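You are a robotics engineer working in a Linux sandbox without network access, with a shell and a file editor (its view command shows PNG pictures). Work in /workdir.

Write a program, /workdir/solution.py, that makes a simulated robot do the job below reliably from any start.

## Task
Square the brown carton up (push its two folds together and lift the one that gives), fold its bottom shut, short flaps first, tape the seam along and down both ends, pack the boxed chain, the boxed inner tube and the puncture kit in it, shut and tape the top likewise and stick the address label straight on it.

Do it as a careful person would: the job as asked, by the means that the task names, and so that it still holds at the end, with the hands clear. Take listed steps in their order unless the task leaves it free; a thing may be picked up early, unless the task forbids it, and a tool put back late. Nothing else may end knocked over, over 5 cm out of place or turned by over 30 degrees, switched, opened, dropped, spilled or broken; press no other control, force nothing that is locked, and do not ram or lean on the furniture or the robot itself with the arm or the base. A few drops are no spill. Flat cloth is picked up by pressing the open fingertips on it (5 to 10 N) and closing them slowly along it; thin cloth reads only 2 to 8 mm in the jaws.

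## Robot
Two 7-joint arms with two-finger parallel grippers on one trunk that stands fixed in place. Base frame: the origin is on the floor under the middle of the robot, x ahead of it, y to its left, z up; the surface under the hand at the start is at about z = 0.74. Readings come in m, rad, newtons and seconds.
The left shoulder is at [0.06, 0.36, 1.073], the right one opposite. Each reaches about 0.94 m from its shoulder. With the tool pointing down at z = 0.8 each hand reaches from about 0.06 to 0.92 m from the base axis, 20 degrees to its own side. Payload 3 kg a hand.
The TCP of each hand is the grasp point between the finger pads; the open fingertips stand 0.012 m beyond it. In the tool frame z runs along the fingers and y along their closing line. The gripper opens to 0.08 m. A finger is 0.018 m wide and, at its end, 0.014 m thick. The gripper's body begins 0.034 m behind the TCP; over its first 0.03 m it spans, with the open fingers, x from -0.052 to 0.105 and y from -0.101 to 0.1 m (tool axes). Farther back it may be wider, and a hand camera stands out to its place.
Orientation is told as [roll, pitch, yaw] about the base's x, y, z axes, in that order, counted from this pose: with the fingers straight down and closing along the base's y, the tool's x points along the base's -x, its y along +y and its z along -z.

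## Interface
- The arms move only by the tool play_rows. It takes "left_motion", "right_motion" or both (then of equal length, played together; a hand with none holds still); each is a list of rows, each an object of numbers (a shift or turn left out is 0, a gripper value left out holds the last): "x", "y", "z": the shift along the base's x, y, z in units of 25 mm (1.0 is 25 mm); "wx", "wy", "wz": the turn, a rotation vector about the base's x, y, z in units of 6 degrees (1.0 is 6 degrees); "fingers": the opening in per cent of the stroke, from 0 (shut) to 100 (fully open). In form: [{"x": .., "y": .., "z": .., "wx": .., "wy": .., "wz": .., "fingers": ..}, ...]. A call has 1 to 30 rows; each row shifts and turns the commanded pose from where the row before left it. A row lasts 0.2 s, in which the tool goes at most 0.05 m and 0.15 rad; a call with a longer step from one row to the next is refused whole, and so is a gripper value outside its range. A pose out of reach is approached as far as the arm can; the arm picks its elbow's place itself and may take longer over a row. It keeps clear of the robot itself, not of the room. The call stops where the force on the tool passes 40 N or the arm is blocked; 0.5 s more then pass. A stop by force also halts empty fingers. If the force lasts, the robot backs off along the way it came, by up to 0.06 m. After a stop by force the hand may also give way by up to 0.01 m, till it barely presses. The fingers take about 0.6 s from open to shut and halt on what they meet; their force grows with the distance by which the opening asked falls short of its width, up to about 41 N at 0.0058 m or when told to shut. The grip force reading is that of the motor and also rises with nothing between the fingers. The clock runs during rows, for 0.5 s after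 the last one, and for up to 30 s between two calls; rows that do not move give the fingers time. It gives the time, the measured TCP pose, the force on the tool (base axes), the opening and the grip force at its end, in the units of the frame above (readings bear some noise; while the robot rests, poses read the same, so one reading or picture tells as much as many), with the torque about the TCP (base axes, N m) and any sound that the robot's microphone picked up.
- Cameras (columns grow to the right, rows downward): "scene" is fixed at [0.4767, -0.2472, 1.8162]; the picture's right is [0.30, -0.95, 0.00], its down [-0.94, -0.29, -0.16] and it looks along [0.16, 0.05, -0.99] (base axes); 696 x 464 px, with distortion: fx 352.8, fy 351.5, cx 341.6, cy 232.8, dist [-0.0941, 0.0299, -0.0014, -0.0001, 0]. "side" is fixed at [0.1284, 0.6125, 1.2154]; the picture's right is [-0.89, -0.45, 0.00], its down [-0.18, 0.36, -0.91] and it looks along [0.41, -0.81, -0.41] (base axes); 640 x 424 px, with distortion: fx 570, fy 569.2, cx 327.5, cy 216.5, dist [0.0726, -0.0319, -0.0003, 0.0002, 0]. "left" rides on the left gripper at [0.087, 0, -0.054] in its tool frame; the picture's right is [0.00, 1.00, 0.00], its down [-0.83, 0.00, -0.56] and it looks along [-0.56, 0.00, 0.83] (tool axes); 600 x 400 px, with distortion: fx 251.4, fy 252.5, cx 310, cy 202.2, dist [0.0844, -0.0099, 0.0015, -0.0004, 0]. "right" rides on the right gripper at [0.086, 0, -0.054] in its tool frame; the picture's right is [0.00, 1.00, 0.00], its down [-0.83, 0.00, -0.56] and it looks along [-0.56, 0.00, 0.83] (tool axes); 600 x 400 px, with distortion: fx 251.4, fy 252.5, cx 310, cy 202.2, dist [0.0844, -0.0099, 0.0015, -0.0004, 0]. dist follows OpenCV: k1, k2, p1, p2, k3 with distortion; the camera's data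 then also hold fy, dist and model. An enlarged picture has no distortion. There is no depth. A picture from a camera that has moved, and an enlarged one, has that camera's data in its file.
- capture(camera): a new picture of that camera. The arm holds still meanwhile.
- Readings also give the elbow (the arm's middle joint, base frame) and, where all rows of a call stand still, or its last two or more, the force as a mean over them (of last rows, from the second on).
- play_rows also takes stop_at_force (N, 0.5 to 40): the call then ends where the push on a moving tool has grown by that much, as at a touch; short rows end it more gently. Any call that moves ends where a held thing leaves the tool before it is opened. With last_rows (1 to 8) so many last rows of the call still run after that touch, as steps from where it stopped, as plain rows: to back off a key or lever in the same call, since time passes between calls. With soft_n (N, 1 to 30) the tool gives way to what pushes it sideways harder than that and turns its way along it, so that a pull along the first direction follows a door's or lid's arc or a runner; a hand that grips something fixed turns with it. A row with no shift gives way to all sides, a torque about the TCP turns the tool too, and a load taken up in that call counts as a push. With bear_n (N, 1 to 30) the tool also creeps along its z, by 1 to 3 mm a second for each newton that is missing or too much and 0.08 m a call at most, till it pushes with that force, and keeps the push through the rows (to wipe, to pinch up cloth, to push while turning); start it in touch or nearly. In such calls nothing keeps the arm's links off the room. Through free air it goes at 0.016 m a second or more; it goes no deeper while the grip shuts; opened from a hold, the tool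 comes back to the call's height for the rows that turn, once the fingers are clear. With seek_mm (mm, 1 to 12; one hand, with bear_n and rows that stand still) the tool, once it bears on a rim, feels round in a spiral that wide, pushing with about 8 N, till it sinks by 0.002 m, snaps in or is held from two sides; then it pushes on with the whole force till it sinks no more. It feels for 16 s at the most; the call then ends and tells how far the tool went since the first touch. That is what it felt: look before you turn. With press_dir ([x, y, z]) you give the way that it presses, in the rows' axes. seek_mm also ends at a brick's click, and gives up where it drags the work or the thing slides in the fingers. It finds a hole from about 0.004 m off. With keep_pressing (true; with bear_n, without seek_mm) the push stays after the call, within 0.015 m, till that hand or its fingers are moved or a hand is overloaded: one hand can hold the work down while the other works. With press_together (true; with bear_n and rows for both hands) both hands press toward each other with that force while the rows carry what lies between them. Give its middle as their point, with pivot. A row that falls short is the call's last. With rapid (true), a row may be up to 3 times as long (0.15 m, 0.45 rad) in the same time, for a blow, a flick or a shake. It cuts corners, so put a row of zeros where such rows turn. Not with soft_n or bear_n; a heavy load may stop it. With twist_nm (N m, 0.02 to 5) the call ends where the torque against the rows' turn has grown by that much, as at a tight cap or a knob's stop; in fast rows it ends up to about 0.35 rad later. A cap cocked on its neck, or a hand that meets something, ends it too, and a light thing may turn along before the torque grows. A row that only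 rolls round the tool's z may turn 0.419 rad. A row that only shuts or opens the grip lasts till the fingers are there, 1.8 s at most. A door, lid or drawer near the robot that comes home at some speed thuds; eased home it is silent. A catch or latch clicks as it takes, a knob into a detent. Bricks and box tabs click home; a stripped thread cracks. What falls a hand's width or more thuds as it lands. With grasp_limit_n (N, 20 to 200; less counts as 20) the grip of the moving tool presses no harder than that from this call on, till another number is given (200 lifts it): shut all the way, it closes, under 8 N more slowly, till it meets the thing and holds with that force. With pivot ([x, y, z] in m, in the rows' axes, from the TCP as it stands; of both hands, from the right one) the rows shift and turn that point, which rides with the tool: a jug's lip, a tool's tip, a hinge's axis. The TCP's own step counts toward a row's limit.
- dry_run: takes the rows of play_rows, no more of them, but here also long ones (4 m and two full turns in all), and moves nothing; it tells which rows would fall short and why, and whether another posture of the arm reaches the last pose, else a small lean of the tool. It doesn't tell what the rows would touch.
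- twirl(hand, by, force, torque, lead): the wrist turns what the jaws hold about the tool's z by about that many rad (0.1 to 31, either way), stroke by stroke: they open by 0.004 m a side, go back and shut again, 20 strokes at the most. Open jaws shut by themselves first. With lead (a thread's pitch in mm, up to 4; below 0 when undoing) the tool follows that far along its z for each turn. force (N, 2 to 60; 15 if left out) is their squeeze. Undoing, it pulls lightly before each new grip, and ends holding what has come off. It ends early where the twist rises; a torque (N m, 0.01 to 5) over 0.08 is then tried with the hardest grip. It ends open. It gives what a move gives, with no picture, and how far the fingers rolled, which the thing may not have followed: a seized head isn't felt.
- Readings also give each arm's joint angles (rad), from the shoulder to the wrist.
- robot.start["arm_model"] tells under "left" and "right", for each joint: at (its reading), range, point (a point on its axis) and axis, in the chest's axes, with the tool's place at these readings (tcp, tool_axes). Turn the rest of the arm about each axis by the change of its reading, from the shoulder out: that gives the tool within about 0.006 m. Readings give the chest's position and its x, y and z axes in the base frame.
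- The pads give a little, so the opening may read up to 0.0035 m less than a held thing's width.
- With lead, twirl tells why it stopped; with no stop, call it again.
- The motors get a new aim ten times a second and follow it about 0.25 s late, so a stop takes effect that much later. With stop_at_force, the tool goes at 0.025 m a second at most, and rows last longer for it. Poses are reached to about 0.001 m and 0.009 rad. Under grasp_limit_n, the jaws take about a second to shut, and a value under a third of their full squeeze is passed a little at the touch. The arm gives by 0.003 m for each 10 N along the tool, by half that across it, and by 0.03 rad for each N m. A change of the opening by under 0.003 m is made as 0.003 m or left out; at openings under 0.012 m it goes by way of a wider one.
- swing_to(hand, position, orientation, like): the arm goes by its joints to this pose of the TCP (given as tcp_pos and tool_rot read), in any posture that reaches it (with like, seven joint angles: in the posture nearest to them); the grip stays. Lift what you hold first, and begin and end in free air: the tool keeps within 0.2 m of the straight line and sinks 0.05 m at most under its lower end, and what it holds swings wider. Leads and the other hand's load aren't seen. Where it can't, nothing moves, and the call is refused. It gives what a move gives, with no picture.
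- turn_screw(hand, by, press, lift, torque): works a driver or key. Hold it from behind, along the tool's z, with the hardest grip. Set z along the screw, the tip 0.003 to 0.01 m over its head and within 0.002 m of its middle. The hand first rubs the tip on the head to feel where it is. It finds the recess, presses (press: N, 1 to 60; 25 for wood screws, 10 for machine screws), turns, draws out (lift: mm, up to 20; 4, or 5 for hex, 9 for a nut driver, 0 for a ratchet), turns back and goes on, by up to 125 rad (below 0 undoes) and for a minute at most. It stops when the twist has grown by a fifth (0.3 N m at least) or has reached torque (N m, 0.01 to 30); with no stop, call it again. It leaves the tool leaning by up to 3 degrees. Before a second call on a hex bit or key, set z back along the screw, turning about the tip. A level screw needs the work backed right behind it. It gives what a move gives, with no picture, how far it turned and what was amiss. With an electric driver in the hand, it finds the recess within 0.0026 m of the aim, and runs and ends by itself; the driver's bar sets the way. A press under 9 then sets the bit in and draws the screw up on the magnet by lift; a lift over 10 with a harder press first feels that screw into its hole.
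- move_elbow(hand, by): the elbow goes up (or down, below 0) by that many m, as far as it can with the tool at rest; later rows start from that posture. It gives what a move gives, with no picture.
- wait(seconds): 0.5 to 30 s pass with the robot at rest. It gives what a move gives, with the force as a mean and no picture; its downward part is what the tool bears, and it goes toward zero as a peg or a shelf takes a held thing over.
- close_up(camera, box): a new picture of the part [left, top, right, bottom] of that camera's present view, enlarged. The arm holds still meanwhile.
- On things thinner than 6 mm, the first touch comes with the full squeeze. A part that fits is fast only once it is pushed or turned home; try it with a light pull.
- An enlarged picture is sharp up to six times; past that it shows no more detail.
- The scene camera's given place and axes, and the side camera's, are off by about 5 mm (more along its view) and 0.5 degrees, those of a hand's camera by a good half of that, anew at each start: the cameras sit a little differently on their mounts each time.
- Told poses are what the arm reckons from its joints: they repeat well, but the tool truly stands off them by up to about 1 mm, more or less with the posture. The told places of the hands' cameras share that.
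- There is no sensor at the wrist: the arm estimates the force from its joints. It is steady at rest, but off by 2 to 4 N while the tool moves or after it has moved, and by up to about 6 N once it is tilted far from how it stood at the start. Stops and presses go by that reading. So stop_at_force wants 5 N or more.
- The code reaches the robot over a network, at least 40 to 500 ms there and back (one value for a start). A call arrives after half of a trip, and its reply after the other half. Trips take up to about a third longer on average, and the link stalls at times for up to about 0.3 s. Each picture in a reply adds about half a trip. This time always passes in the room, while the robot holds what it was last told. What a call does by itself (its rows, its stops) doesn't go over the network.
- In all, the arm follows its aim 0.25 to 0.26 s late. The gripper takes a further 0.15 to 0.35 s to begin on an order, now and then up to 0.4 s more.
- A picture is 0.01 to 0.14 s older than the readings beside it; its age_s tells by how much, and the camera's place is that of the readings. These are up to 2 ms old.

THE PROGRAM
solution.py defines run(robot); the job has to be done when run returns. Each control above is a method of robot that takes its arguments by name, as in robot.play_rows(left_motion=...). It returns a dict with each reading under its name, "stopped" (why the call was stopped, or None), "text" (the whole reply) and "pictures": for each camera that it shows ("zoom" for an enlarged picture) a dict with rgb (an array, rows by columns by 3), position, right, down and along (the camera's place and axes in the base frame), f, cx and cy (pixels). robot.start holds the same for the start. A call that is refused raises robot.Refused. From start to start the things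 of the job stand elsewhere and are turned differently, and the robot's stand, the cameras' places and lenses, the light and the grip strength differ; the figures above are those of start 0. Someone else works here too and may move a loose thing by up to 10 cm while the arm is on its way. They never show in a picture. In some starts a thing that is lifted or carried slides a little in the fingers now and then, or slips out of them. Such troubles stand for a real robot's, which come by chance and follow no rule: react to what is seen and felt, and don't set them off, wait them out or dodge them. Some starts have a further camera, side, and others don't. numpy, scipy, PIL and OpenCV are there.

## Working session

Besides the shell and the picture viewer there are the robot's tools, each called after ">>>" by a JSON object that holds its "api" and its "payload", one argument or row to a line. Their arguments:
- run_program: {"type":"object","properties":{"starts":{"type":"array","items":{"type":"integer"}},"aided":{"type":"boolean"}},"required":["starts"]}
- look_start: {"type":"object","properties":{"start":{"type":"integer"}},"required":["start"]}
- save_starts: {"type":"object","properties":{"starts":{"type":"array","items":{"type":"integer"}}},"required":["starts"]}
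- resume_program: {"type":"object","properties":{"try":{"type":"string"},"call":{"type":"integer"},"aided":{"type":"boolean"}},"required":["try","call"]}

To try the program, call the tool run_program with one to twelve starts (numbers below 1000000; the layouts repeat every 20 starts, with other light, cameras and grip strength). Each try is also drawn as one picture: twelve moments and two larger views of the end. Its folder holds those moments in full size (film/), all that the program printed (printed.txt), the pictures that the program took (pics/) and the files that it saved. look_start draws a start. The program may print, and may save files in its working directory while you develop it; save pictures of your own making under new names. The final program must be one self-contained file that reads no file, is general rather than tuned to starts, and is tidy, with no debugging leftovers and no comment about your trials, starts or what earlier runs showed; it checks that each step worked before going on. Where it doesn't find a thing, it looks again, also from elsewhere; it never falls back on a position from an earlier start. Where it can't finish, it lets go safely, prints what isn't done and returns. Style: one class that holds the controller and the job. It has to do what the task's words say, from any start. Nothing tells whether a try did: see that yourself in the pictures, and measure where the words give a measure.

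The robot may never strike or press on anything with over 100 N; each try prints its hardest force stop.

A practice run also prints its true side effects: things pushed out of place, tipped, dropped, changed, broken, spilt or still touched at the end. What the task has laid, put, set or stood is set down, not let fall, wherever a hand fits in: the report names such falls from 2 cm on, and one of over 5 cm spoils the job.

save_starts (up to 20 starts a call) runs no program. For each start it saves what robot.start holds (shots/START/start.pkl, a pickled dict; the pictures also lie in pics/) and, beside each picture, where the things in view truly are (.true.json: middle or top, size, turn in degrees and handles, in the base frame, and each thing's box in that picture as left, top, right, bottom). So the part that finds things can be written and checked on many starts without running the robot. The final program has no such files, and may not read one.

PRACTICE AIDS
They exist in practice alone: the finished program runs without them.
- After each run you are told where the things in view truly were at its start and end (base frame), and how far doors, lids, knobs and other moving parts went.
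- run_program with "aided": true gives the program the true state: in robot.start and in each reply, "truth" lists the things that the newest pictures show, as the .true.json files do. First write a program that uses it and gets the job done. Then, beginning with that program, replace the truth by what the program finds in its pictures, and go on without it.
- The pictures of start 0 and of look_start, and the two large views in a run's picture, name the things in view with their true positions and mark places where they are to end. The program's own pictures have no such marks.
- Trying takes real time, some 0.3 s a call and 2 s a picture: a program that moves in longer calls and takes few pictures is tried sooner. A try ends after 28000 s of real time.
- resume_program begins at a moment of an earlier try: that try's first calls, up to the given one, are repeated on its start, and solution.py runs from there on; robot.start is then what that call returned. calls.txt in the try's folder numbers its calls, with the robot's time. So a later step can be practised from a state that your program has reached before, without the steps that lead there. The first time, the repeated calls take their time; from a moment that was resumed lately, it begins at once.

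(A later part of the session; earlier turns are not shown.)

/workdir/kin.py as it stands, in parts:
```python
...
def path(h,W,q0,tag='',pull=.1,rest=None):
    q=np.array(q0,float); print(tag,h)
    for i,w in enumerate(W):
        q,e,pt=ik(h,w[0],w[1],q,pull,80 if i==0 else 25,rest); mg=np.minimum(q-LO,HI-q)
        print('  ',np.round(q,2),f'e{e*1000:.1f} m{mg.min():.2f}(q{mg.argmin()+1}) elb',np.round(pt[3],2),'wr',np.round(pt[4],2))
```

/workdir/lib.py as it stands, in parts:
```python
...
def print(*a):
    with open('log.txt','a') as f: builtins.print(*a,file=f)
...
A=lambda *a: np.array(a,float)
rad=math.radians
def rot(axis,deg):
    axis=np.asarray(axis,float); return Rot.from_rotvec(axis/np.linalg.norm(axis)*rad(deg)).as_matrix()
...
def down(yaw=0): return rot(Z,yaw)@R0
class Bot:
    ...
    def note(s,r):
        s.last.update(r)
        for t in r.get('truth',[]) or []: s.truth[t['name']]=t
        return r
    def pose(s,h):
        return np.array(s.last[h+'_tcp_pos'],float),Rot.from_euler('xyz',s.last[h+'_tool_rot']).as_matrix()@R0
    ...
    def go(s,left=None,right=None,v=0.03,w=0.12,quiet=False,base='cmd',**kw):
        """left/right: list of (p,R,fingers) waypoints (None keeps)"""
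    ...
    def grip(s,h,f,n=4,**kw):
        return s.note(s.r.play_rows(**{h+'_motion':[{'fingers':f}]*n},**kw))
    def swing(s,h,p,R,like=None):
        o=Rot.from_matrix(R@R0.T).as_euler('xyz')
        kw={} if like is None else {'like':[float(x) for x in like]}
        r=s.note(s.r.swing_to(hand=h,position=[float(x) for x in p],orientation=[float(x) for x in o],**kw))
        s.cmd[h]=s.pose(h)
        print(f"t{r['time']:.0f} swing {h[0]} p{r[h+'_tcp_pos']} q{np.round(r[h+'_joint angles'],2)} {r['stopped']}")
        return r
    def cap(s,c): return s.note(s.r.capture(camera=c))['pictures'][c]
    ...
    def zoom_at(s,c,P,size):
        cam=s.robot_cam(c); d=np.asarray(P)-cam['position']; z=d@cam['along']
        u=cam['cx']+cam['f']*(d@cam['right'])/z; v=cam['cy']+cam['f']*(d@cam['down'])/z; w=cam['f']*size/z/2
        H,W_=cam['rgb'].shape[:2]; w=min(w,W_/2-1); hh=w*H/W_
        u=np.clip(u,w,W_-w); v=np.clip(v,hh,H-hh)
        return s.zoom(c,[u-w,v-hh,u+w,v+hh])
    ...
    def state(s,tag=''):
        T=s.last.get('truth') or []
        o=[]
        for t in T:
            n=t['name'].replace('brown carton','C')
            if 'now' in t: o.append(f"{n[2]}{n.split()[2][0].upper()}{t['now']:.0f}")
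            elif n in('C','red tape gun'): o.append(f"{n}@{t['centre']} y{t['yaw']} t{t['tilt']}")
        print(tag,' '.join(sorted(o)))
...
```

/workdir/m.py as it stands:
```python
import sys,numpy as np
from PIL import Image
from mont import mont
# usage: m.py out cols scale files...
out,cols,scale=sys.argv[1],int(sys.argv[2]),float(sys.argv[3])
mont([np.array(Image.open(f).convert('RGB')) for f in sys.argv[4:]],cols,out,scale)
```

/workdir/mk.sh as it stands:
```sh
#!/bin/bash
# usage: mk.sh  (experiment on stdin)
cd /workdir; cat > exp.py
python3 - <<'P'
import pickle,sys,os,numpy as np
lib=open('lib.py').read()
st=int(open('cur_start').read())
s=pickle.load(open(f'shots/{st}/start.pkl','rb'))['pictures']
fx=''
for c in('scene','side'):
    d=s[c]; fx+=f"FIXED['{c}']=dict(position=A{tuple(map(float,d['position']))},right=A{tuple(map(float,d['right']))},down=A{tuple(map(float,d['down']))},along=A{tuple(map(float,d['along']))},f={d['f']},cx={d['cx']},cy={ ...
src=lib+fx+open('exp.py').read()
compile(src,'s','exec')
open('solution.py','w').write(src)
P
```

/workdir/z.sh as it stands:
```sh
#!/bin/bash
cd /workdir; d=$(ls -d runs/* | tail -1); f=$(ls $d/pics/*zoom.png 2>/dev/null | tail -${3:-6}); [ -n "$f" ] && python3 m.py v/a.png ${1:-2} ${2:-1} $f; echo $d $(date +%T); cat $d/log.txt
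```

View /workdir/v/a.png

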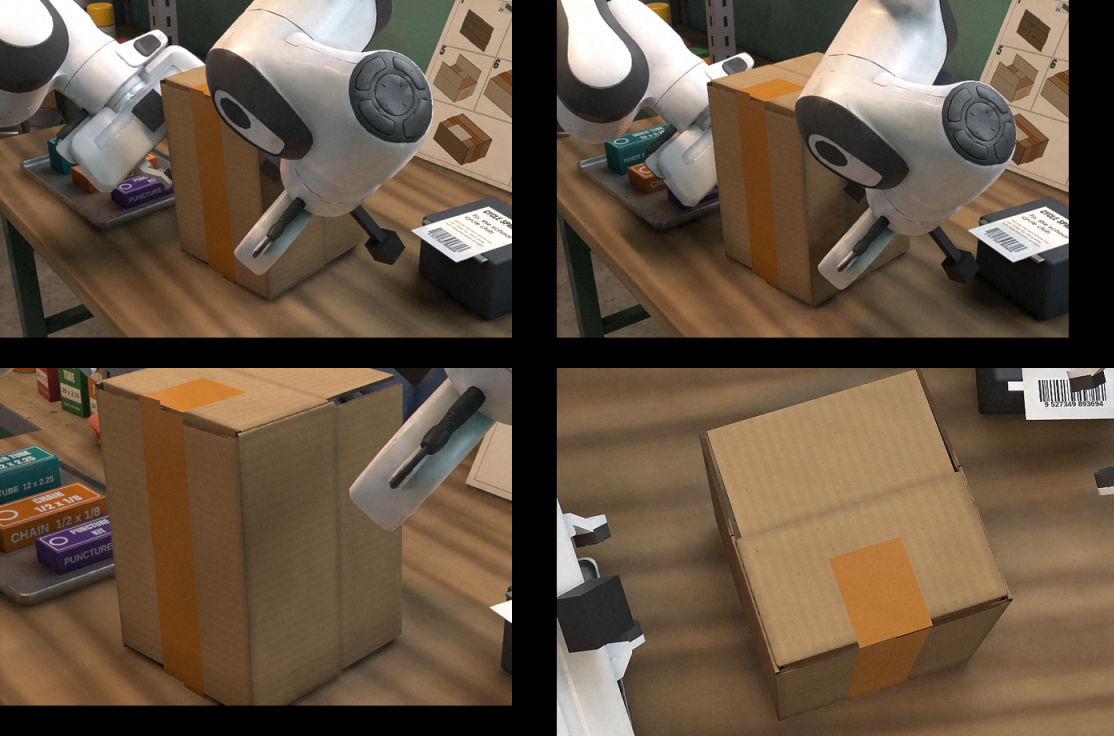

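```bash
cd /workdir
./mk.sh <<'E'
def run(robot):
    b=Bot(robot); b.state()
    def hands(F0,g,ph,half,be=41,f=70):
        o={}
        for h,s in(('left',1),('right',-1)):
            R=rot(Y,-ph)@rot(X,-s*be)@down(-s*90)
            o[h]=(g+F0@(Y*s*half-R@A(-.009,0,.012)),F0@R,f)
        return o
    c=A(.604,-.0965,0); F0=rot(Z,9)
    for h in ('left','right'): b.swing(h,*hands(F0,c+Z*1.03,-20,.17)[h][:2],like=[0,.6,.3,1.9,.8,.9,-1.6])
    b.go(**hands(F0,c+Z*.87,-10,.10),quiet=True);b.go(**hands(F0,c+Z*.87,-10,.075),v=.005,quiet=True);b.go(**hands(F0,c+Z*.88,-10,.075),v=.01,quiet=True)
    c=A(.56,-.06,0); F0=rot(Z,-10); d,n=F0[:,0],F0[:,1]
    b.go(**hands(F0,c+Z*.88,-10,.075),v=.015,w=.06,quiet=True);b.go(**hands(F0,c+Z*.87,-10,.075),v=.005,quiet=True);b.go(**hands(F0,c+Z*.87,-10,.105),v=.01,quiet=True); b.state('carried')
    def turn(c,hl,hh,off,ph0,shift):
        def at(a,lift,half,sh):
            Q=rot(n,-a); cc=c+d*sh+Z*(.74+hh*math.cos(rad(a))+hl*math.sin(rad(a))+lift)
            return hands(F0,cc+Q@(d*off[0]+Z*off[1]),ph0+a,half)
        b.go(**at(0,0.02,.079+.025,0),quiet=True)
        b.go(**at(0,0,.079+.02,0)); b.go(**at(0,0,.079-.004,0),v=.005,quiet=True); b.state('sq')
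        W=[at(a,.012,.075,shift*a/90) for a in np.linspace(0,90,10)]
        b.go(left=[w['left'] for w in W],right=[w['right'] for w in W],v=.015,w=.08,quiet=True); b.state('end')
        b.go(**at(90,0,.075,shift),v=.004); b.state('down'); b.zoom_at('side',c+Z*.86,.6)
        b.go(**at(90,0,.079+.025,shift),v=.008,quiet=True); b.state('rel')
        return c+d*shift
    c=turn(c,.114,.0845,(0,.0375),-62,-.0)
    c=turn(c,.0845,.114,(-.0095,0),-65,0.03)
    b.go(left=(b.pose('left')[0]+Z*.15+n*.05,),right=(b.pose('right')[0]+Z*.15-n*.05,),quiet=True)
    b.cap('scene'); b.state();b.zoom_at('side',c+Z*.84,.4);b.zoom_at('scene',c+Z*.84,.4)
    for k,t in b.truth.items():
        if 'carton' in k: print(k[6:],t.get('centre'),t.get('pivot'))
E
```

```text
(no output)
```

>>> {"api": "resume_program", "payload": {
  "try": "031_start14",
  "call": 158,
  "aided": true
}}

```text
start 14: the program ran to its end; ended at 382 s after 26 calls; force stops 0; side effects: none; picture: runs/033_start14/film.png
truly, at the start (base frame, m): brown carton middle [0.569, -0.099, 0.742], turned -86.0 degrees; boxed chain middle [0.553, 0.209, 0.757], turned 4.0 degrees; brown carton inside top [0.53, -0.102, 0.819], turned -86.0 degrees; boxed inner tube middle [0.547, 0.289, 0.766], turned 4.0 degrees; puncture kit middle [0.56, 0.129, 0.756], turned 4.0 degrees; address label middle [0.744, -0.305, 0.815], turned -98.0 degrees; brown carton back wall middle [0.579, -0.249, 0.751], turned to 178.0 degrees (shut 90.0, open 0.0); brown carton back top flap middle [0.663, -0.244, 0.751], turned to 0.0 degrees (shut 90.0, open 0.0); brown carton right wall middle [0.581, -0.284, 0.744], turned to 2.0 degrees (shut 90.0, open 0.0); brown carton right top flap middle [0.661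, -0.279, 0.744], turned to 0.0 degrees (shut 90.0, open 0.0); brown carton back bottom flap middle [0.495, -0.254, 0.751], turned to 0.0 degrees (shut 90.0, open 0.0); order tray middle [0.553, 0.209, 0.747], turned -86.0 degrees; brown carton right bottom flap middle [0.501, -0.289, 0.744], turned to -0.0 degrees (shut 90.0, open 0.0); label feeder middle [0.769, -0.309, 0.777], turned -98.0 degrees; brown carton front top flap middle [0.653, -0.094, 0.742], turned to 0.0 degrees (shut 90.0, open 0.0); brown carton left wall middle [0.567, -0.064, 0.749], turned to 2.0 degrees (shut 90.0, open 0.0)
truly, at the end (base frame, m): brown carton middle [0.603, 0.011, 0.787], turned -10.0 degrees; boxed chain middle [0.553, 0.209, 0.757], turned 4.0 degrees; brown carton inside top [0.59, -0.065, 0.748], turned -10.0 degrees; boxed inner tube middle [0.547, 0.289, 0.766], turned 4.0 degrees; puncture kit middle [0.56, 0.129, 0.756], turned 4.0 degrees; address label middle [0.744, -0.305, 0.815], turned -98.0 degrees; brown carton front top flap middle [0.603, 0.01, 0.871], turned to 1.0 degrees (shut 90.0, open 0.0); brown carton back top flap middle [0.582, -0.141, 0.871], turned to 0.6 degrees (shut 90.0, open 0.0); brown carton back wall middle [0.582, -0.141, 0.787], turned to 92.5 degrees (shut 90.0, open 0.0); brown carton left top flap middle [0.483, -0.046, 0.867], turned to 0.0 degrees (shut 90.0, open 0.0); brown carton right top flap middle [0.702, -0.085, 0.867], turned to 1.3 degrees (shut 90.0, open 0.0); order tray middle [0.553, 0.209, 0.747], turned -86.0 degrees; brown carton front bottom flap middle [0.597, -0.027, 0.742], turned to 90.3 degrees (shut 90.0, open 0.0); brown carton back bottom flap middle [0.589, -0.104, 0.742], turned to 90.1 degrees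 (shut 90.0, open 0.0); brown carton left wall middle [0.483, -0.046, 0.787], turned to 87.5 degrees (shut 90.0, open 0.0); brown carton right wall middle [0.703, -0.085, 0.787], turned to 87.5 degrees (shut 90.0, open 0.0)
truly, parts that move: brown carton back wall turns from 90 (shut) to 0 (open) degrees: 178 at the start, 92.5 to 178 on the way, 92.5 at the end; brown carton back top flap turns from 90 (shut) to 0 (open) degrees: 0 at the start, 0 to 0.6 on the way, 0.6 at the end; brown carton right wall turns from 90 (shut) to 0 (open) degrees: 2 at the start, 2 to 87.5 on the way, 87.5 at the end; brown carton right top flap turns from 90 (shut) to 0 (open) degrees: 0 at the start, 0 to 1.3 on the way, 1.3 at the end; brown carton back bottom flap turns from 90 (shut) to 0 (open) degrees: 0 at the start, 0 to 90.3 on the way, 90.1 at the end; brown carton right bottom flap turns from 90 (shut) to 0 (open) degrees: -0 at the start, -0 to 93.6 on the way, 90.9 at the end; brown carton front top flap turns from 90 (shut) to 0 (open) degrees: 0 at the start, 0 to 1.3 on the way, 1 at the end; brown carton left wall turns from 90 (shut) to 0 (open) degrees: 2 at the start, 2 to 87.5 on the way, 87.5 at the end
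```

```bash
cd /workdir && ./z.sh 2 .8 4
```

```text
runs/033_start14 07:27:08
 C@[0.595, -0.02, 0.861] y-171.0 t90 bB90 bT1 bW92 rB94 rW88 red tape gun@[0.546, -0.515, 0.769] y-94.0 t0
t332 swing l p[0.5762, 0.0861, 1.0328] q[-0.34  0.19  0.67  2.08  0.82  1.   -1.46] None
t338 swing r p[0.6339, -0.2784, 1.0334] q[-0.39  0.41  0.38  1.69  0.5   1.52 -1.75] None
carried C@[0.577, 0.015, 0.861] y170.0 t90 bB90 bT1 bW92 fB90 fT1 lB92 lT0 lW88 rB94 rW88
t350 l p[0.5831 0.0515 0.8639] err[0.6 0.  0.4] 0.3d F[-1.2, 2.0, -0.1] gap0.0562 q[-0.08  1.03  0.49  1.33  0.48  1.66 -1.1 ]
t350 r p[ 0.5434 -0.1724  0.8637] err[0.4 0.  0.2] 0.3d F[-3.0, -3.7, 2.1] gap0.0558 q[-0.33  0.69  0.42  1.91  0.72  1.42 -1.29]
sq C@[0.577, 0.015, 0.861] y170.0 t90 bB90 bT1 bW92 fB90 fT1 lB92 lT0 lW88 rB94 rW88
end C@[0.539, 0.021, 0.868] y160.0 t90 bB90 bT1 bW92 fB90 fT1 lB91 lT0 lW88 rB93 rW88
t360 l p[0.5389 0.0394 0.8565] err[ 1.7  4.3 -0.3] 0.5d F[1.8, 7.7, 1.0] gap0.0558 q[-0.38  0.66  1.    2.18  1.8   0.08 -3.38]
t360 r p[ 0.5052 -0.1435  0.8573] err[-0.8 -2.   0.5] 0.2d F[-4.5, -6.6, 2.2] gap0.0558 q[-0.15  0.26  0.56  2.45  2.35  0.38 -3.52]
down C@[0.539, 0.023, 0.857] y-100.0 t89 bB90 bT1 bW92 fB90 fT1 lB91 lT0 lW88 rB93 rW88
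rel C@[0.538, 0.023, 0.853] y-101.0 t87 bB90 bT1 bW92 fB90 fT1 lB91 lT0 lW88 rB93 rW88
t367 l p[0.5741 0.0533 0.8547] err[ 0.9  0.2 -0.6] 0.2d F[-0.7, 2.0, 0.8] gap0.0562 q[-0.03  1.03  0.42  1.33  0.54  1.7  -1.11]
t367 r p[ 0.5339 -0.1705  0.8548] err[ 0.2  0.3 -0.5] 0.3d F[-1.5, -2.5, 1.9] gap0.0558 q[-0.28  0.71  0.37  1.9   0.74  1.45 -1.28]
t369 l p[0.5715 0.0328 0.8556] err[2.5 3.3 0.3] 0.5d F[-0.9, 10.4, 2.7] gap0.0562 q[-0.01  1.04  0.44  1.32  0.55  1.68 -1.09]
t369 r p[ 0.5396 -0.1516  0.8542] err[ 1.7 -4.5 -1.1] 0.7d F[-2.2, -12.0, 2.1] gap0.0558 q[-0.26  0.72  0.39  1.89  0.75  1.42 -1.25]
sq C@[0.537, 0.021, 0.855] y-128.0 t88 bB90 bT1 bW92 fB90 fT1 lB91 lT0 lW88 rB93 rW88
end C@[0.604, 0.01, 0.799] y-10.0 t91 bB90 bT1 bW92 fB90 fT1 lB90 lT0 lW88 rB91 rT1 rW88
t376 l p[0.6065 0.0269 0.8186] err[2.7 3.6 0.7] 0.3d F[1.0, 7.2, 2.0] gap0.0562 q[-0.35  0.9   0.95  2.05  1.01  0.01 -2.72]
t376 r p[ 0.5726 -0.1558  0.8173] err[-0.1 -2.5 -0.6] 0.3d F[-2.3, -5.6, 0.9] gap0.0558 q[-0.21  0.51  0.56  2.22  2.16  0.3  -3.46]
down C@[0.604, 0.011, 0.787] y-10.0 t90 bB90 bT1 bW92 fB90 fT1 lB90 lT0 lW88 rB91 rT1 rW88
rel C@[0.603, 0.011, 0.787] y-10.0 t90 bB90 bT1 bW92 fB90 fT1 lB90 lT0 lW88 rB91 rT1 rW88
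 C@[0.603, 0.011, 0.787] y-10.0 t90 bB90 bT1 bW92 fB90 fT1 lT0 lW88 rT1 rW88
carton [0.603, 0.011, 0.787] None
carton inside None None
carton back wall [0.582, -0.141, 0.787] [0.691, -0.159, 0.787]
carton back bottom flap [0.589, -0.104, 0.742] [0.582, -0.141, 0.742]
carton back top flap [0.582, -0.141, 0.871] [0.582, -0.141, 0.833]
carton right bottom flap [0.665, -0.08, 0.746] [0.703, -0.085, 0.746]
carton right wall [0.703, -0.085, 0.787] [0.711, -0.01, 0.787]
carton front bottom flap [0.597, -0.027, 0.742] [0.603, 0.011, 0.742]
carton left bottom flap [0.521, -0.051, 0.746] [0.483, -0.046, 0.746]
carton left wall [0.483, -0.046, 0.787] [0.474, -0.12, 0.787]
carton front top flap [0.603, 0.01, 0.871] [0.603, 0.011, 0.833]
carton left top flap [0.483, -0.046, 0.867] [0.483, -0.046, 0.829]
carton right top flap [0.702, -0.085, 0.867] [0.703, -0.085, 0.829]
```

View /workdir/v/a.png

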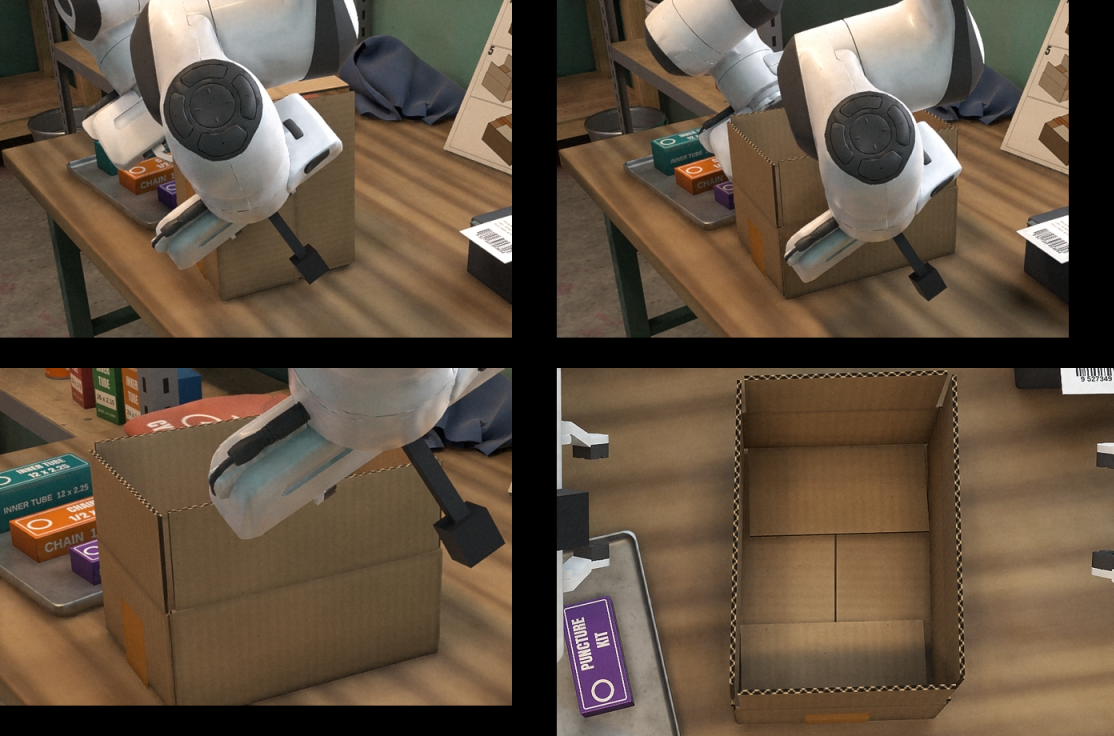

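```bash
cd /workdir
tail -1 runs/033_start14/calls.txt; ./mk.sh <<'E'
def run(robot):
    b=Bot(robot); b.state()
    c=A(.5925,-.065,0); yaw=-10; F0=rot(Z,yaw); d,n=F0[:,0],F0[:,1]
    def push(s,th,r,off,t):
        out=s*n; hinge=c+out*.077+Z*.833
        e=Z*math.cos(rad(th))+out*math.sin(rad(th)); m=-out*math.cos(rad(th))+Z*math.sin(rad(th))
        R=rot(d,-s*t)@down(yaw-s*90)
        sup=.009*(abs(m@R[:,0])+abs(m@R[:,2]))
        return (hinge+e*r+m*(.002+sup+off)-R@A(0,0,.003),R,100)
    def arc(ths,r,off=0):
        T=lambda a:np.interp(a,[0,40,90,135],[22,15,8,8])
        rr=b.go(left=[push(1,a,r,off,T(a)) for a in ths],right=[push(-1,a,r,off,T(a)) for a in ths],v=.012,quiet=True); b.state(f"{ths[-1]} {rr['left_force']} {rr['right_force']}")
    for h,s in(('left',1),('right',-1)): b.swing(h,*push(s,0,.16,-.06,22)[:2],like=[0,.6,.3,1.9,.5,.9,-1.6])
    arc([0],.11,.006); arc([0],.06,.006); arc([10,20],.06); arc([35,50,65],.055); arc([80,95],.05); arc([110,125,135],.05)
    b.zoom_at('side',c+Z*.84,.5)
    arc([120,105,90,75,60,45],.05,.005)
    arc([60,75,90,105,120,135],.05); b.note(robot.wait(seconds=10)); arc([120,105,90,75,60,45],.05,.005)
    b.go(left=(b.pose('left')[0]+Z*.12+n*.1,),right=(b.pose('right')[0]+Z*.12-n*.2,),quiet=True)
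    b.cap('scene'); b.state();b.zoom_at('side',c+Z*.84,.5)
E
```

```text
184 381.8 s close_up
```

>>> {"api": "resume_program", "payload": {
  "try": "033_start14",
  "call": 184,
  "aided": true
}}

```text
start 14: the program ran to its end; ended at 422 s after 16 calls; force stops 0; side effects: none; picture: runs/034_start14/film.png
truly, at the start (base frame, m): brown carton middle [0.569, -0.099, 0.742], turned -86.0 degrees; boxed chain middle [0.553, 0.209, 0.757], turned 4.0 degrees; brown carton inside top [0.53, -0.102, 0.819], turned -86.0 degrees; boxed inner tube middle [0.547, 0.289, 0.766], turned 4.0 degrees; puncture kit middle [0.56, 0.129, 0.756], turned 4.0 degrees; address label middle [0.744, -0.305, 0.815], turned -98.0 degrees; brown carton back wall middle [0.579, -0.249, 0.751], turned to 178.0 degrees (shut 90.0, open 0.0); brown carton back top flap middle [0.663, -0.244, 0.751], turned to 0.0 degrees (shut 90.0, open 0.0); brown carton right wall middle [0.581, -0.284, 0.744], turned to 2.0 degrees (shut 90.0, open 0.0); brown carton right top flap middle [0.661, -0.279, 0.744], turned to 0.0 degrees (shut 90.0, open 0.0); brown carton back bottom flap middle [0.495, -0.254, 0.751], turned to 0.0 degrees (shut 90.0, open 0.0); order tray middle [0.553, 0.209, 0.747], turned -86.0 degrees; brown carton right bottom flap middle [0.501, -0.289, 0.744], turned to -0.0 degrees (shut 90.0, open 0.0); label feeder middle [0.769, -0.309, 0.777], turned -98.0 degrees; brown carton front top flap middle [0.653, -0.094, 0.742], turned to 0.0 degrees (shut 90.0, open 0.0); brown carton left wall middle [0.567, -0.064, 0.749], turned to 2.0 degrees (shut 90.0, open 0.0)
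truly, at the end (base frame, m): brown carton middle [0.602, 0.011, 0.787], turned -10.0 degrees; boxed chain middle [0.553, 0.209, 0.757], turned 4.0 degrees; brown carton inside top [0.589, -0.065, 0.748], turned -10.0 degrees; boxed inner tube middle [0.547, 0.289, 0.766], turned 4.0 degrees; puncture kit middle [0.56, 0.129, 0.756], turned 4.0 degrees; address label middle [0.744, -0.305, 0.815], turned -98.0 degrees; brown carton front top flap middle [0.608, 0.048, 0.841], turned to -78.5 degrees (shut 90.0, open 0.0); brown carton back top flap middle [0.575, -0.179, 0.84], turned to -80.0 degrees (shut 90.0, open 0.0); brown carton left top flap middle [0.482, -0.046, 0.867], turned to 0.0 degrees (shut 90.0, open 0.0); brown carton right top flap middle [0.701, -0.084, 0.867], turned to 1.3 degrees (shut 90.0, open 0.0); order tray middle [0.553, 0.209, 0.747], turned -86.0 degrees; red tape gun middle [0.546, -0.515, 0.769], turned -94.0 degrees; brown carton front bottom flap middle [0.595, -0.027, 0.742], turned to 90.2 degrees (shut 90.0, open 0.0); brown carton back wall middle [0.582, -0.142, 0.787], turned to 92.5 degrees (shut 90.0, open 0.0); brown carton left wall middle [0.482, -0.046, 0.787], turned to 87.5 degrees (shut 90.0, open 0.0); brown carton right wall middle [0.702, -0.085, 0.787], turned to 87.5 degrees (shut 90.0, open 0.0)
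truly, parts that move: brown carton back wall turns from 90 (shut) to 0 (open) degrees: 178 at the start, 92.5 to 178 on the way, 92.5 at the end; brown carton back top flap turns from 90 (shut) to 0 (open) degrees: 0 at the start, -132.7 to 0.6 on the way, -80 at the end; brown carton right wall turns from 90 (shut) to 0 (open) degrees: 2 at the start, 2 to 87.5 on the way, 87.5 at the end; brown carton right top flap turns from 90 (shut) to 0 (open) degrees: 0 at the start, 0 to 1.3 on the way, 1.3 at the end; brown carton back bottom flap turns from 90 (shut) to 0 (open) degrees: 0 at the start, 0 to 90.3 on the way, 90 at the end; brown carton right bottom flap turns from 90 (shut) to 0 (open) degrees: -0 at the start, -0 to 93.6 on the way, 90.6 at the end; brown carton front top flap turns from 90 (shut) to 0 (open) degrees: 0 at the start, -130.4 to 1.3 on the way, -78.5 at the end; brown carton left wall turns from 90 (shut) to 0 (open) degrees: 2 at the start, 2 to 87.5 on the way, 87.5 at the end
```

```bash
cd /workdir && ./z.sh 2 .8 2
```

```text
runs/034_start14 07:30:34
 C@[0.603, 0.011, 0.787] y-10.0 t90 bB90 bT1 bW92 fB90 fT1 lT0 lW88 rT1 rW88
t384 swing l p[0.6143, 0.0572, 0.9956] q[-0.06  0.33  0.52  1.93  0.28  0.85 -1.5 ] None
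t387 swing r p[0.571, -0.1873, 0.9963] q[-0.36  0.02  0.62  2.31  0.52  0.72 -1.52] None
0 [-1.2, 1.5, 0.3] [-0.8, -0.5, 0.9] C@[0.603, 0.011, 0.787] y-10.0 t90 bB90 bT1 bW92 fB90 fT1 lT0 lW88 rB91 rT1 rW88
0 [-0.9, 0.8, -0.1] [-2.1, -0.1, -1.1] C@[0.603, 0.011, 0.787] y-10.0 t90 bB90 bT-0 bW92 fB90 fT0 lT0 lW88 rB91 rT1 rW88
20 [-0.7, -4.7, -0.7] [-2.3, 5.8, -0.8] C@[0.603, 0.01, 0.788] y-10.0 t90 bB90 bT-19 bW92 fB90 fT-20 lT0 lW88 rB91 rT1 rW88
65 [-1.2, -4.7, 2.7] [-0.8, 6.4, 4.7] C@[0.603, 0.01, 0.787] y-10.0 t90 bB90 bT-63 bW92 fB90 fT-63 lT0 lW88 rB91 rT1 rW88
95 [-0.2, -2.4, 4.5] [-2.9, 1.8, 4.4] C@[0.603, 0.01, 0.787] y-10.0 t90 bB90 bT-92 bW92 fB90 fT-92 lB90 lT0 rB91 rT1 rW88
t398 l p[0.614  0.0585 0.8144] err[0.1 2.3 3.5] 0.4d F[-0.1, 1.7, 7.3] gap0.0799 q[ 0.18  0.63  0.3   1.93 -0.06  0.57 -1.26]
135 [-0.1, 1.7, 7.3] [-0.8, 0.0, 9.1] C@[0.603, 0.01, 0.787] y-10.0 t90 bB90 bT-133 bW92 fB90 fT-129 lB90 lW88 rB91 rT1 rW88
45 [-0.3, 0.9, -0.5] [-2.2, 0.1, 0.5] C@[0.603, 0.01, 0.787] y-10.0 t90 bB90 bT-70 bW92 fB90 fT-68 lB90 lT0 lW88 rB91 rT1 rW88
135 [-1.0, 2.7, 4.8] [-1.1, -0.4, 7.8] C@[0.603, 0.01, 0.787] y-10.0 t90 bB90 bT-132 bW92 fB90 fT-130 lB90 lT0 lW88 rB91 rT1 rW88
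45 [0.6, 3.0, 0.5] [-1.5, 0.1, -1.4] C@[0.602, 0.011, 0.787] y-10.0 t90 bB90 bT-80 bW92 fB90 fT-78 lB90 lT0 lW88 rB91 rT1 rW88
 C@[0.602, 0.011, 0.787] y-10.0 t90 bT-80 bW92 fB90 fT-78 lT0 lW88 rT1 rW88 red tape gun@[0.546, -0.515, 0.769] y-94.0 t0
```

View /workdir/v/a.png

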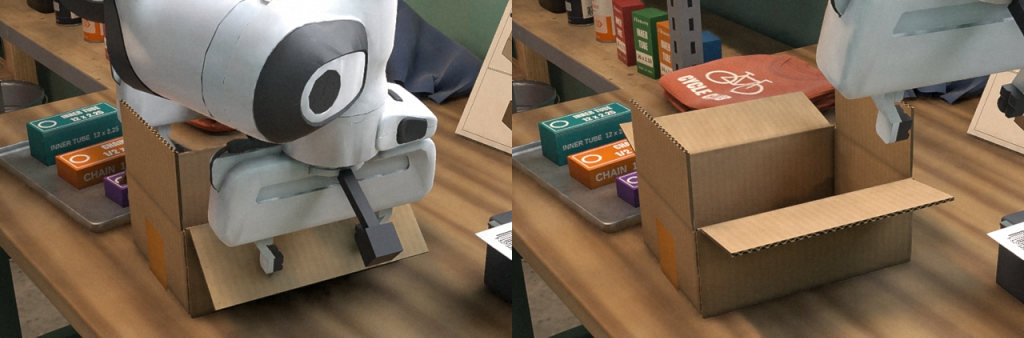

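```bash
cd /workdir
cat > t.py <<'E'
from kin import *
c=A(.5925,-.065,0); yaw=-10; F0=rot(Z,yaw); d,n=F0[:,0],F0[:,1]
Rf=down(yaw-90)@rot(Y,15)
path('left',[(c+Z*.97,Rf),(c+Z*.97,rot(n,-28)@Rf),(c+d*.033+Z*.78,rot(n,-28)@Rf),(c+Z*.97,Rf),(c-d*.033+Z*.78,rot(n,28)@Rf)],[0,.5,0,2,0,.8,-1.5],rest=A(0,.5,0,2,0,.8,-1.5))
E
python3 t.py; ./mk.sh <<'E'
def run(robot):
    b=Bot(robot); b.state()
    c=A(.592,-.0655,0); yaw=-10; F0=rot(Z,yaw); d,n=F0[:,0],F0[:,1]
    def items(tag):
        b.state(tag); print('   ',[(k[-5:],np.round([(A(*t['centre'])-c)@d,(A(*t['centre'])-c)@n,t['centre'][2]],3).tolist(),t['yaw'],t['tilt']) for k,t in b.truth.items() if k in('puncture kit','boxed chain','boxed inner tube')])
    def pick(name):
        t=b.truth[name]; P=A(*t['centre']); P[2]=t['foot_top_z'][1]-.002; R=down(t['yaw'])@rot(Y,15); f=(t['size'][1]+.012)/.0008
        b.go(left=(P+Z*.16,R,f),quiet=True); b.go(left=(P+Z*.03,R),quiet=True); b.go(left=(P,R),v=.01,quiet=True); r=b.grip('left',0,6,grasp_limit_n=25)
        r=b.go(left=(P+Z*.2,R)); items('lifted')
    def place(name,s,ro):
        t=b.truth[name]; w,h=t['size'][1:]; Rf=down(yaw-90)@rot(Y,15); R=rot(n,-ro)@Rf
        z=(.748 if ro else .745)+(h-.002)*math.cos(rad(ro))+w/2*abs(math.sin(rad(ro)))
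        P=c+d*s+Z*z
        b.go(left=[(A(*P[:2],.97),R)],quiet=True); b.go(left=(A(*P[:2],.87),R),v=.02,quiet=True); b.go(left=(P,R),v=.01); items('in'); b.zoom_at('side',c+Z*.84,.45)
        b.grip('left',(w+.008)/.0008); items('let go')
        b.go(left=(P+Z*.03,R),v=.01,quiet=True); b.go(left=(A(*P[:2],.97),R),quiet=True); items('out')
    Rr=down(yaw+90); Pn=c-d*.112+Z*.890
    b.go(right=[(Pn+Z*.07,Rr,50)],left=(A(.55,.25,1.0),down(-45)),quiet=True); b.go(right=(Pn,),v=.015,quiet=True); b.grip('right',0)
    b.go(right=(Pn-n*.09-d*.02+Z*.001,),v=.015); items('slid')
    pick('puncture kit')
    b.go(right=(Pn,),v=.015,quiet=True); b.grip('right',50); b.go(right=[(Pn+Z*.07,),(A(.45,-.4,1.05),)],quiet=True); items('back')
    place('puncture kit',.033,28)
    pick('boxed chain'); place('boxed chain',-.033,-28)
    b.go(left=(A(.55,.25,1.0),down(-45)),quiet=True); b.zoom_at('scene',c+Z*.8,.4); items('end')
E
```

```text
 left
   [ 0.64  0.59  0.11  1.47 -0.3   1.24 -0.89] e0.0 m1.14(q2) elb [0.25 0.21 1.29] wr [ 0.53 -0.05  1.18]
   [ 0.78  0.42 -0.03  1.84 -0.72  0.75 -0.42] e0.0 m1.20(q4) elb [0.21 0.22 1.33] wr [ 0.46 -0.02  1.15]
   [ 0.81  0.85 -0.13  1.65 -0.83  0.53 -0.24] e0.0 m0.88(q2) elb [0.27 0.16 1.22] wr [ 0.51 -0.02  0.97]
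   [ 0.59  0.6   0.18  1.47 -0.33  1.25 -0.87] e0.0 m1.13(q2) elb [0.25 0.21 1.29] wr [ 0.53 -0.05  1.18]
   [ 0.59  1.11  0.18  1.05 -0.15  1.55 -1.05] e0.0 m0.62(q2) elb [0.32 0.17 1.14] wr [ 0.59 -0.08  1.  ]
```

>>> {"api": "resume_program", "payload": {
  "try": "034_start14",
  "call": 200,
  "aided": true
}}

```text
start 14: the program ran to its end; ended at 495 s after 33 calls; force stops 0; side effects: none; picture: runs/035_start14/film.png
truly, at the start (base frame, m): brown carton middle [0.569, -0.099, 0.742], turned -86.0 degrees; boxed chain middle [0.553, 0.209, 0.757], turned 4.0 degrees; brown carton inside top [0.53, -0.102, 0.819], turned -86.0 degrees; boxed inner tube middle [0.547, 0.289, 0.766], turned 4.0 degrees; puncture kit middle [0.56, 0.129, 0.756], turned 4.0 degrees; address label middle [0.744, -0.305, 0.815], turned -98.0 degrees; brown carton back wall middle [0.579, -0.249, 0.751], turned to 178.0 degrees (shut 90.0, open 0.0); brown carton back top flap middle [0.663, -0.244, 0.751], turned to 0.0 degrees (shut 90.0, open 0.0); brown carton right wall middle [0.581, -0.284, 0.744], turned to 2.0 degrees (shut 90.0, open 0.0); brown carton right top flap middle [0.661, -0.279, 0.744], turned to 0.0 degrees (shut 90.0, open 0.0); brown carton back bottom flap middle [0.495, -0.254, 0.751], turned to 0.0 degrees (shut 90.0, open 0.0); order tray middle [0.553, 0.209, 0.747], turned -86.0 degrees; brown carton right bottom flap middle [0.501, -0.289, 0.744], turned to -0.0 degrees (shut 90.0, open 0.0); label feeder middle [0.769, -0.309, 0.777], turned -98.0 degrees; brown carton front top flap middle [0.653, -0.094, 0.742], turned to 0.0 degrees (shut 90.0, open 0.0); brown carton left wall middle [0.567, -0.064, 0.749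], turned to 2.0 degrees (shut 90.0, open 0.0)
truly, at the end (base frame, m): brown carton middle [0.607, 0.004, 0.787], turned -14.0 degrees; boxed chain middle [0.546, -0.058, 0.76], turned -100.0 degrees; brown carton inside top [0.589, -0.071, 0.748], turned -14.0 degrees; boxed inner tube middle [0.547, 0.289, 0.766], turned 4.0 degrees; puncture kit middle [0.64, -0.076, 0.759], turned -100.0 degrees; address label middle [0.744, -0.305, 0.815], turned -98.0 degrees; order tray middle [0.553, 0.209, 0.747], turned -86.0 degrees; brown carton front top flap middle [0.616, 0.04, 0.841], turned to -78.1 degrees (shut 90.0, open 0.0); brown carton back top flap middle [0.568, -0.184, 0.84], turned to -79.6 degrees (shut 90.0, open 0.0); red tape gun middle [0.546, -0.515, 0.769], turned -94.0 degrees; brown carton left top flap middle [0.483, -0.046, 0.867], turned to 0.4 degrees (shut 90.0, open 0.0); folded orange t-shirt middle [0.81, 0.307, 0.771], turned -89.0 degrees; brown carton left wall middle [0.483, -0.046, 0.787], turned to 87.5 degrees (shut 90.0, open 0.0); folded orange t-shirt middle [0.818, 0.312, 0.75], turned -91.0 degrees; brown carton back wall middle [0.577, -0.147, 0.788], turned to 92.5 degrees (shut 90.0, open 0.0); brown carton front bottom flap middle [0.598, -0.034, 0.742], turned to 90.1 degrees (shut 90.0, open 0.0)
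truly, parts that move: brown carton back wall turns from 90 (shut) to 0 (open) degrees: 178 at the start, 92.5 to 178 on the way, 92.5 at the end; brown carton back top flap turns from 90 (shut) to 0 (open) degrees: 0 at the start, -132.7 to 0.6 on the way, -79.6 at the end; brown carton right wall turns from 90 (shut) to 0 (open) degrees: 2 at the start, 2 to 87.5 on the way, 87.5 at the end; brown carton right top flap turns from 90 (shut) to 0 (open) degrees: 0 at the start, 0 to 1.3 on the way, 1.2 at the end; brown carton back bottom flap turns from 90 (shut) to 0 (open) degrees: 0 at the start, 0 to 90.1 on the way, 89.9 at the end; brown carton right bottom flap turns from 90 (shut) to 0 (open) degrees: -0 at the start, -0 to 90.9 on the way, 89.8 at the end; brown carton front top flap turns from 90 (shut) to 0 (open) degrees: 0 at the start, -130.4 to 1 on the way, -78.1 at the end; brown carton left wall turns from 90 (shut) to 0 (open) degrees: 2 at the start, 2 to 87.5 on the way, 87.5 at the end
```

```bash
cd /workdir && ./z.sh 3 .7 3
```

```text
runs/035_start14 07:35:03
 C@[0.602, 0.011, 0.787] y-10.0 t90 bT-80 bW92 fB90 fT-78 lT0 lW88 rT1 rW88 red tape gun@[0.546, -0.515, 0.769] y-94.0 t0
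t431 r p[ 0.446  -0.1317  0.8902] err[-0.4 -0.5 -0.8] 0.2d F[-1.1, 1.1, -0.4] gap0.0032 q[-0.28  0.05  0.8   2.57 -0.07  0.53 -0.81]
slid C@[0.569, -0.08, 0.788] y-12.0 t90 bB90 bT-80 bW92 fB90 fT-78 lB90 lT-0 lW88 rB91 rT1
    [('chain', [-0.086, 0.264, 0.757], 4.0, 0), (' tube', [-0.106, 0.341, 0.766], 4.0, 0), ('e kit', [-0.065, 0.186, 0.756], 4.0, 0)]
t442 l p[0.5603 0.1295 0.9672] err[0.3 0.5 1.2] 0.3d F[-1.1, 2.0, -0.6] gap0.0389 q[0.07 0.27 0.35 1.98 0.03 1.15 0.47]
lifted C@[0.569, -0.08, 0.788] y-13.0 t90 bB90 bT-80 bW92 fB90 fT-78 lB90 lT-0 lW88 rB91 rT1
    [('chain', [-0.086, 0.264, 0.757], 4.0, 0), (' tube', [-0.106, 0.341, 0.766], 4.0, 0), ('e kit', [-0.065, 0.186, 0.956], 4.0, 0)]
back C@[0.605, 0.005, 0.787] y-13.0 t90 bT-80 fB90 fT-78 lB90 lT0 lW88 rB91 rT1 rW88
    [('chain', [-0.086, 0.264, 0.757], 4.0, 0), (' tube', [-0.106, 0.341, 0.766], 4.0, 0), ('e kit', [-0.065, 0.186, 0.956], 4.0, 0)]
t459 l p[ 0.625  -0.0721  0.7815] err[ 0.5 -0.9  4.7] 0.4d F[-0.7, -0.7, -1.0] gap0.0389 q[ 0.48  0.87  0.27  1.61 -1.19  0.72 -0.09]
in C@[0.605, 0.005, 0.787] y-13.0 t90 bB90 bT-80 bW92 fB90 fT-78 lB90 lW88 rB91 rT1 rW88
    [('chain', [-0.086, 0.264, 0.757], 4.0, 0), (' tube', [-0.106, 0.341, 0.766], 4.0, 0), ('e kit', [0.04, 0.0, 0.771], -99.0, 28)]
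let go C@[0.605, 0.005, 0.787] y-13.0 t90 bB90 bT-80 bW92 fB90 fT-78 lB90 lW88 rB90 rT1 rW88
    [('chain', [-0.086, 0.264, 0.757], 4.0, 0), (' tube', [-0.106, 0.341, 0.766], 4.0, 0), ('e kit', [0.046, 0.0, 0.759], -99.0, 0)]
out C@[0.607, 0.003, 0.787] y-14.0 t90 bB90 bT-80 bW92 fB90 fT-78 lT0 lW88 rB90 rT1 rW88
    [('chain', [-0.086, 0.264, 0.757], 4.0, 0), (' tube', [-0.106, 0.341, 0.766], 4.0, 0), ('e kit', [0.048, -0.001, 0.759], -100.0, 0)]
t477 l p[0.5519 0.2095 0.9698] err[-1.1  0.5  1.8] 0.4d F[-1.0, 1.9, -4.1] gap0.0518 q[-0.02  0.16  0.3   2.1   0.05  1.13  0.32]
lifted C@[0.607, 0.003, 0.787] y-14.0 t90 bT-80 fB90 fT-78 lB90 lT0 lW88 rT1 red tape gun@[0.546, -0.515, 0.769] y-94.0 t0
    [('chain', [-0.086, 0.265, 0.956], 4.0, 0), (' tube', [-0.106, 0.341, 0.766], 4.0, 0), ('e kit', [0.048, -0.001, 0.759], -100.0, 0)]
t485 l p[ 0.5596 -0.0593  0.7861] err[0.1 0.5 4.7] 0.8d F[-0.6, 4.0, 2.3] gap0.0518 q[ 0.4   1.14  0.5   1.07 -0.42  1.57 -0.92]
in C@[0.607, 0.003, 0.788] y-14.0 t90 bB90 bT-80 bW92 fB90 fT-78 lB90 lT0 lW88 rB90 rW88
    [('chain', [-0.04, -0.0, 0.774], -99.0, 27), (' tube', [-0.106, 0.341, 0.766], 4.0, 0), ('e kit', [0.049, -0.002, 0.759], -100.0, 0)]
let go C@[0.607, 0.004, 0.787] y-14.0 t90 bB90 bT-80 bW92 fB90 fT-78 lB90 lT0 lW88 rB90 rW88
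    [('chain', [-0.047, -0.001, 0.76], -100.0, 0), (' tube', [-0.106, 0.341, 0.766], 4.0, 0), ('e kit', [0.049, -0.002, 0.759], -100.0, 0)]
out C@[0.607, 0.004, 0.787] y-14.0 t90 bB90 bT-80 bW92 fB90 fT-78 lB90 lT0 lW88 rT1 rW88
    [('chain', [-0.047, -0.001, 0.76], -100.0, 0), (' tube', [-0.106, 0.341, 0.766], 4.0, 0), ('e kit', [0.049, -0.002, 0.759], -100.0, 0)]
end C@[0.607, 0.004, 0.787] y-14.0 t90 bT-80 bW92 fB90 fT-78 lB90 lT0 lW88 red tape gun@[0.546, -0.515, 0.769] y-94.0 t0
    [('chain', [-0.047, -0.001, 0.76], -100.0, 0), (' tube', [-0.106, 0.341, 0.766], 4.0, 0), ('e kit', [0.049, -0.002, 0.759], -100.0, 0)]
```

View /workdir/v/a.png

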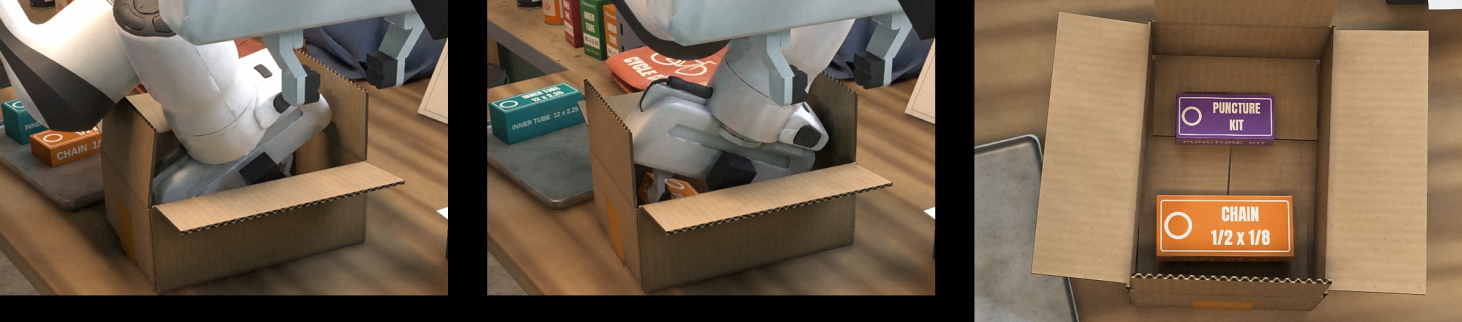

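```bash
cd /workdir
./mk.sh <<'E'
def run(robot):
    b=Bot(robot); b.state()
    c=A(.592,-.0715,0); yaw=-14; F0=rot(Z,yaw); d,n=F0[:,0],F0[:,1]
    def items(tag):
        b.state(tag); print('   ',[(k[-5:],np.round([(A(*t['centre'])-c)@d,(A(*t['centre'])-c)@n,t['centre'][2]],3).tolist(),t['yaw'],t['tilt']) for k,t in b.truth.items() if k in('puncture kit','boxed chain','boxed inner tube')])
    Rf=down(yaw-90)@rot(Y,15)
    b.go(left=(c+Z*.97,Rf,0),quiet=True); b.go(left=(c+d*.003+Z*.85,),quiet=True); b.go(left=(c+d*.003+Z*.773,),v=.01); b.grip('left',48,6); items('spread'); b.grip('left',20); b.go(left=(c+Z*.97,),quiet=True)
    t=b.truth['boxed inner tube']; P=A(*t['centre']); P[2]=t['foot_top_z'][1]-.002; R=down(t['yaw'])@rot(Y,15); f=(t['size'][1]+.016)/.0008
    b.go(left=(P+Z*.16,R,f),quiet=True); b.go(left=(P+Z*.03,R),quiet=True); b.go(left=(P,R),v=.01,quiet=True); r=b.grip('left',0,6,grasp_limit_n=25)
    r=b.go(left=(P+Z*.2,R)); b.go(left=(c+Z*.97,Rf),quiet=True); b.go(left=(c+Z*.85,),quiet=True); b.go(left=(c+d*.002+Z*.788,),v=.01); b.grip('left',68); b.go(left=(c+Z*1.0,),quiet=True); items('tube')
    def push(s,th,r,off=0):
        inw=-s*d; hinge=c+s*d*.112+Z*.829
        e=Z*math.cos(rad(th))+inw*math.sin(rad(th)); m=-inw*math.cos(rad(th))+Z*math.sin(rad(th))
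        R=down(yaw+s*90); tip=hinge+e*r+m*(.002+off)
        return (tip-inw*(.054 if th<=90 else .054-min(.014,(th-90)/15*.014))-R@A(0,0,.012),R,100)
    def arc(ths,r,off=0):
        rr=b.go(left=[push(-1,a,r,off) for a in ths],right=[push(1,a,r,off) for a in ths],v=.012,quiet=True); b.state(f"{ths[-1]} {rr['left_force']} {rr['right_force']}")
    b.go(left=push(-1,0,.14,.02)); b.go(right=push(1,0,.14,.02))
    arc([0],.05,.015); arc([0,15,30],.05); arc([45,60],.04); arc([75,90,105,120],.032); arc([135],.036); b.zoom_at('side',c+Z*.84,.5)
    for T in (10,20,30,30):
        b.note(robot.wait(seconds=T)); b.state(T); arc([120,105,90,75,60],.03,.005); arc([75,90,105,120],.032); arc([135],.036)
    arc([120,105,90,75,60],.03,.005); b.note(robot.wait(seconds=20)); items('after')
E
```

```text
(no output)
```

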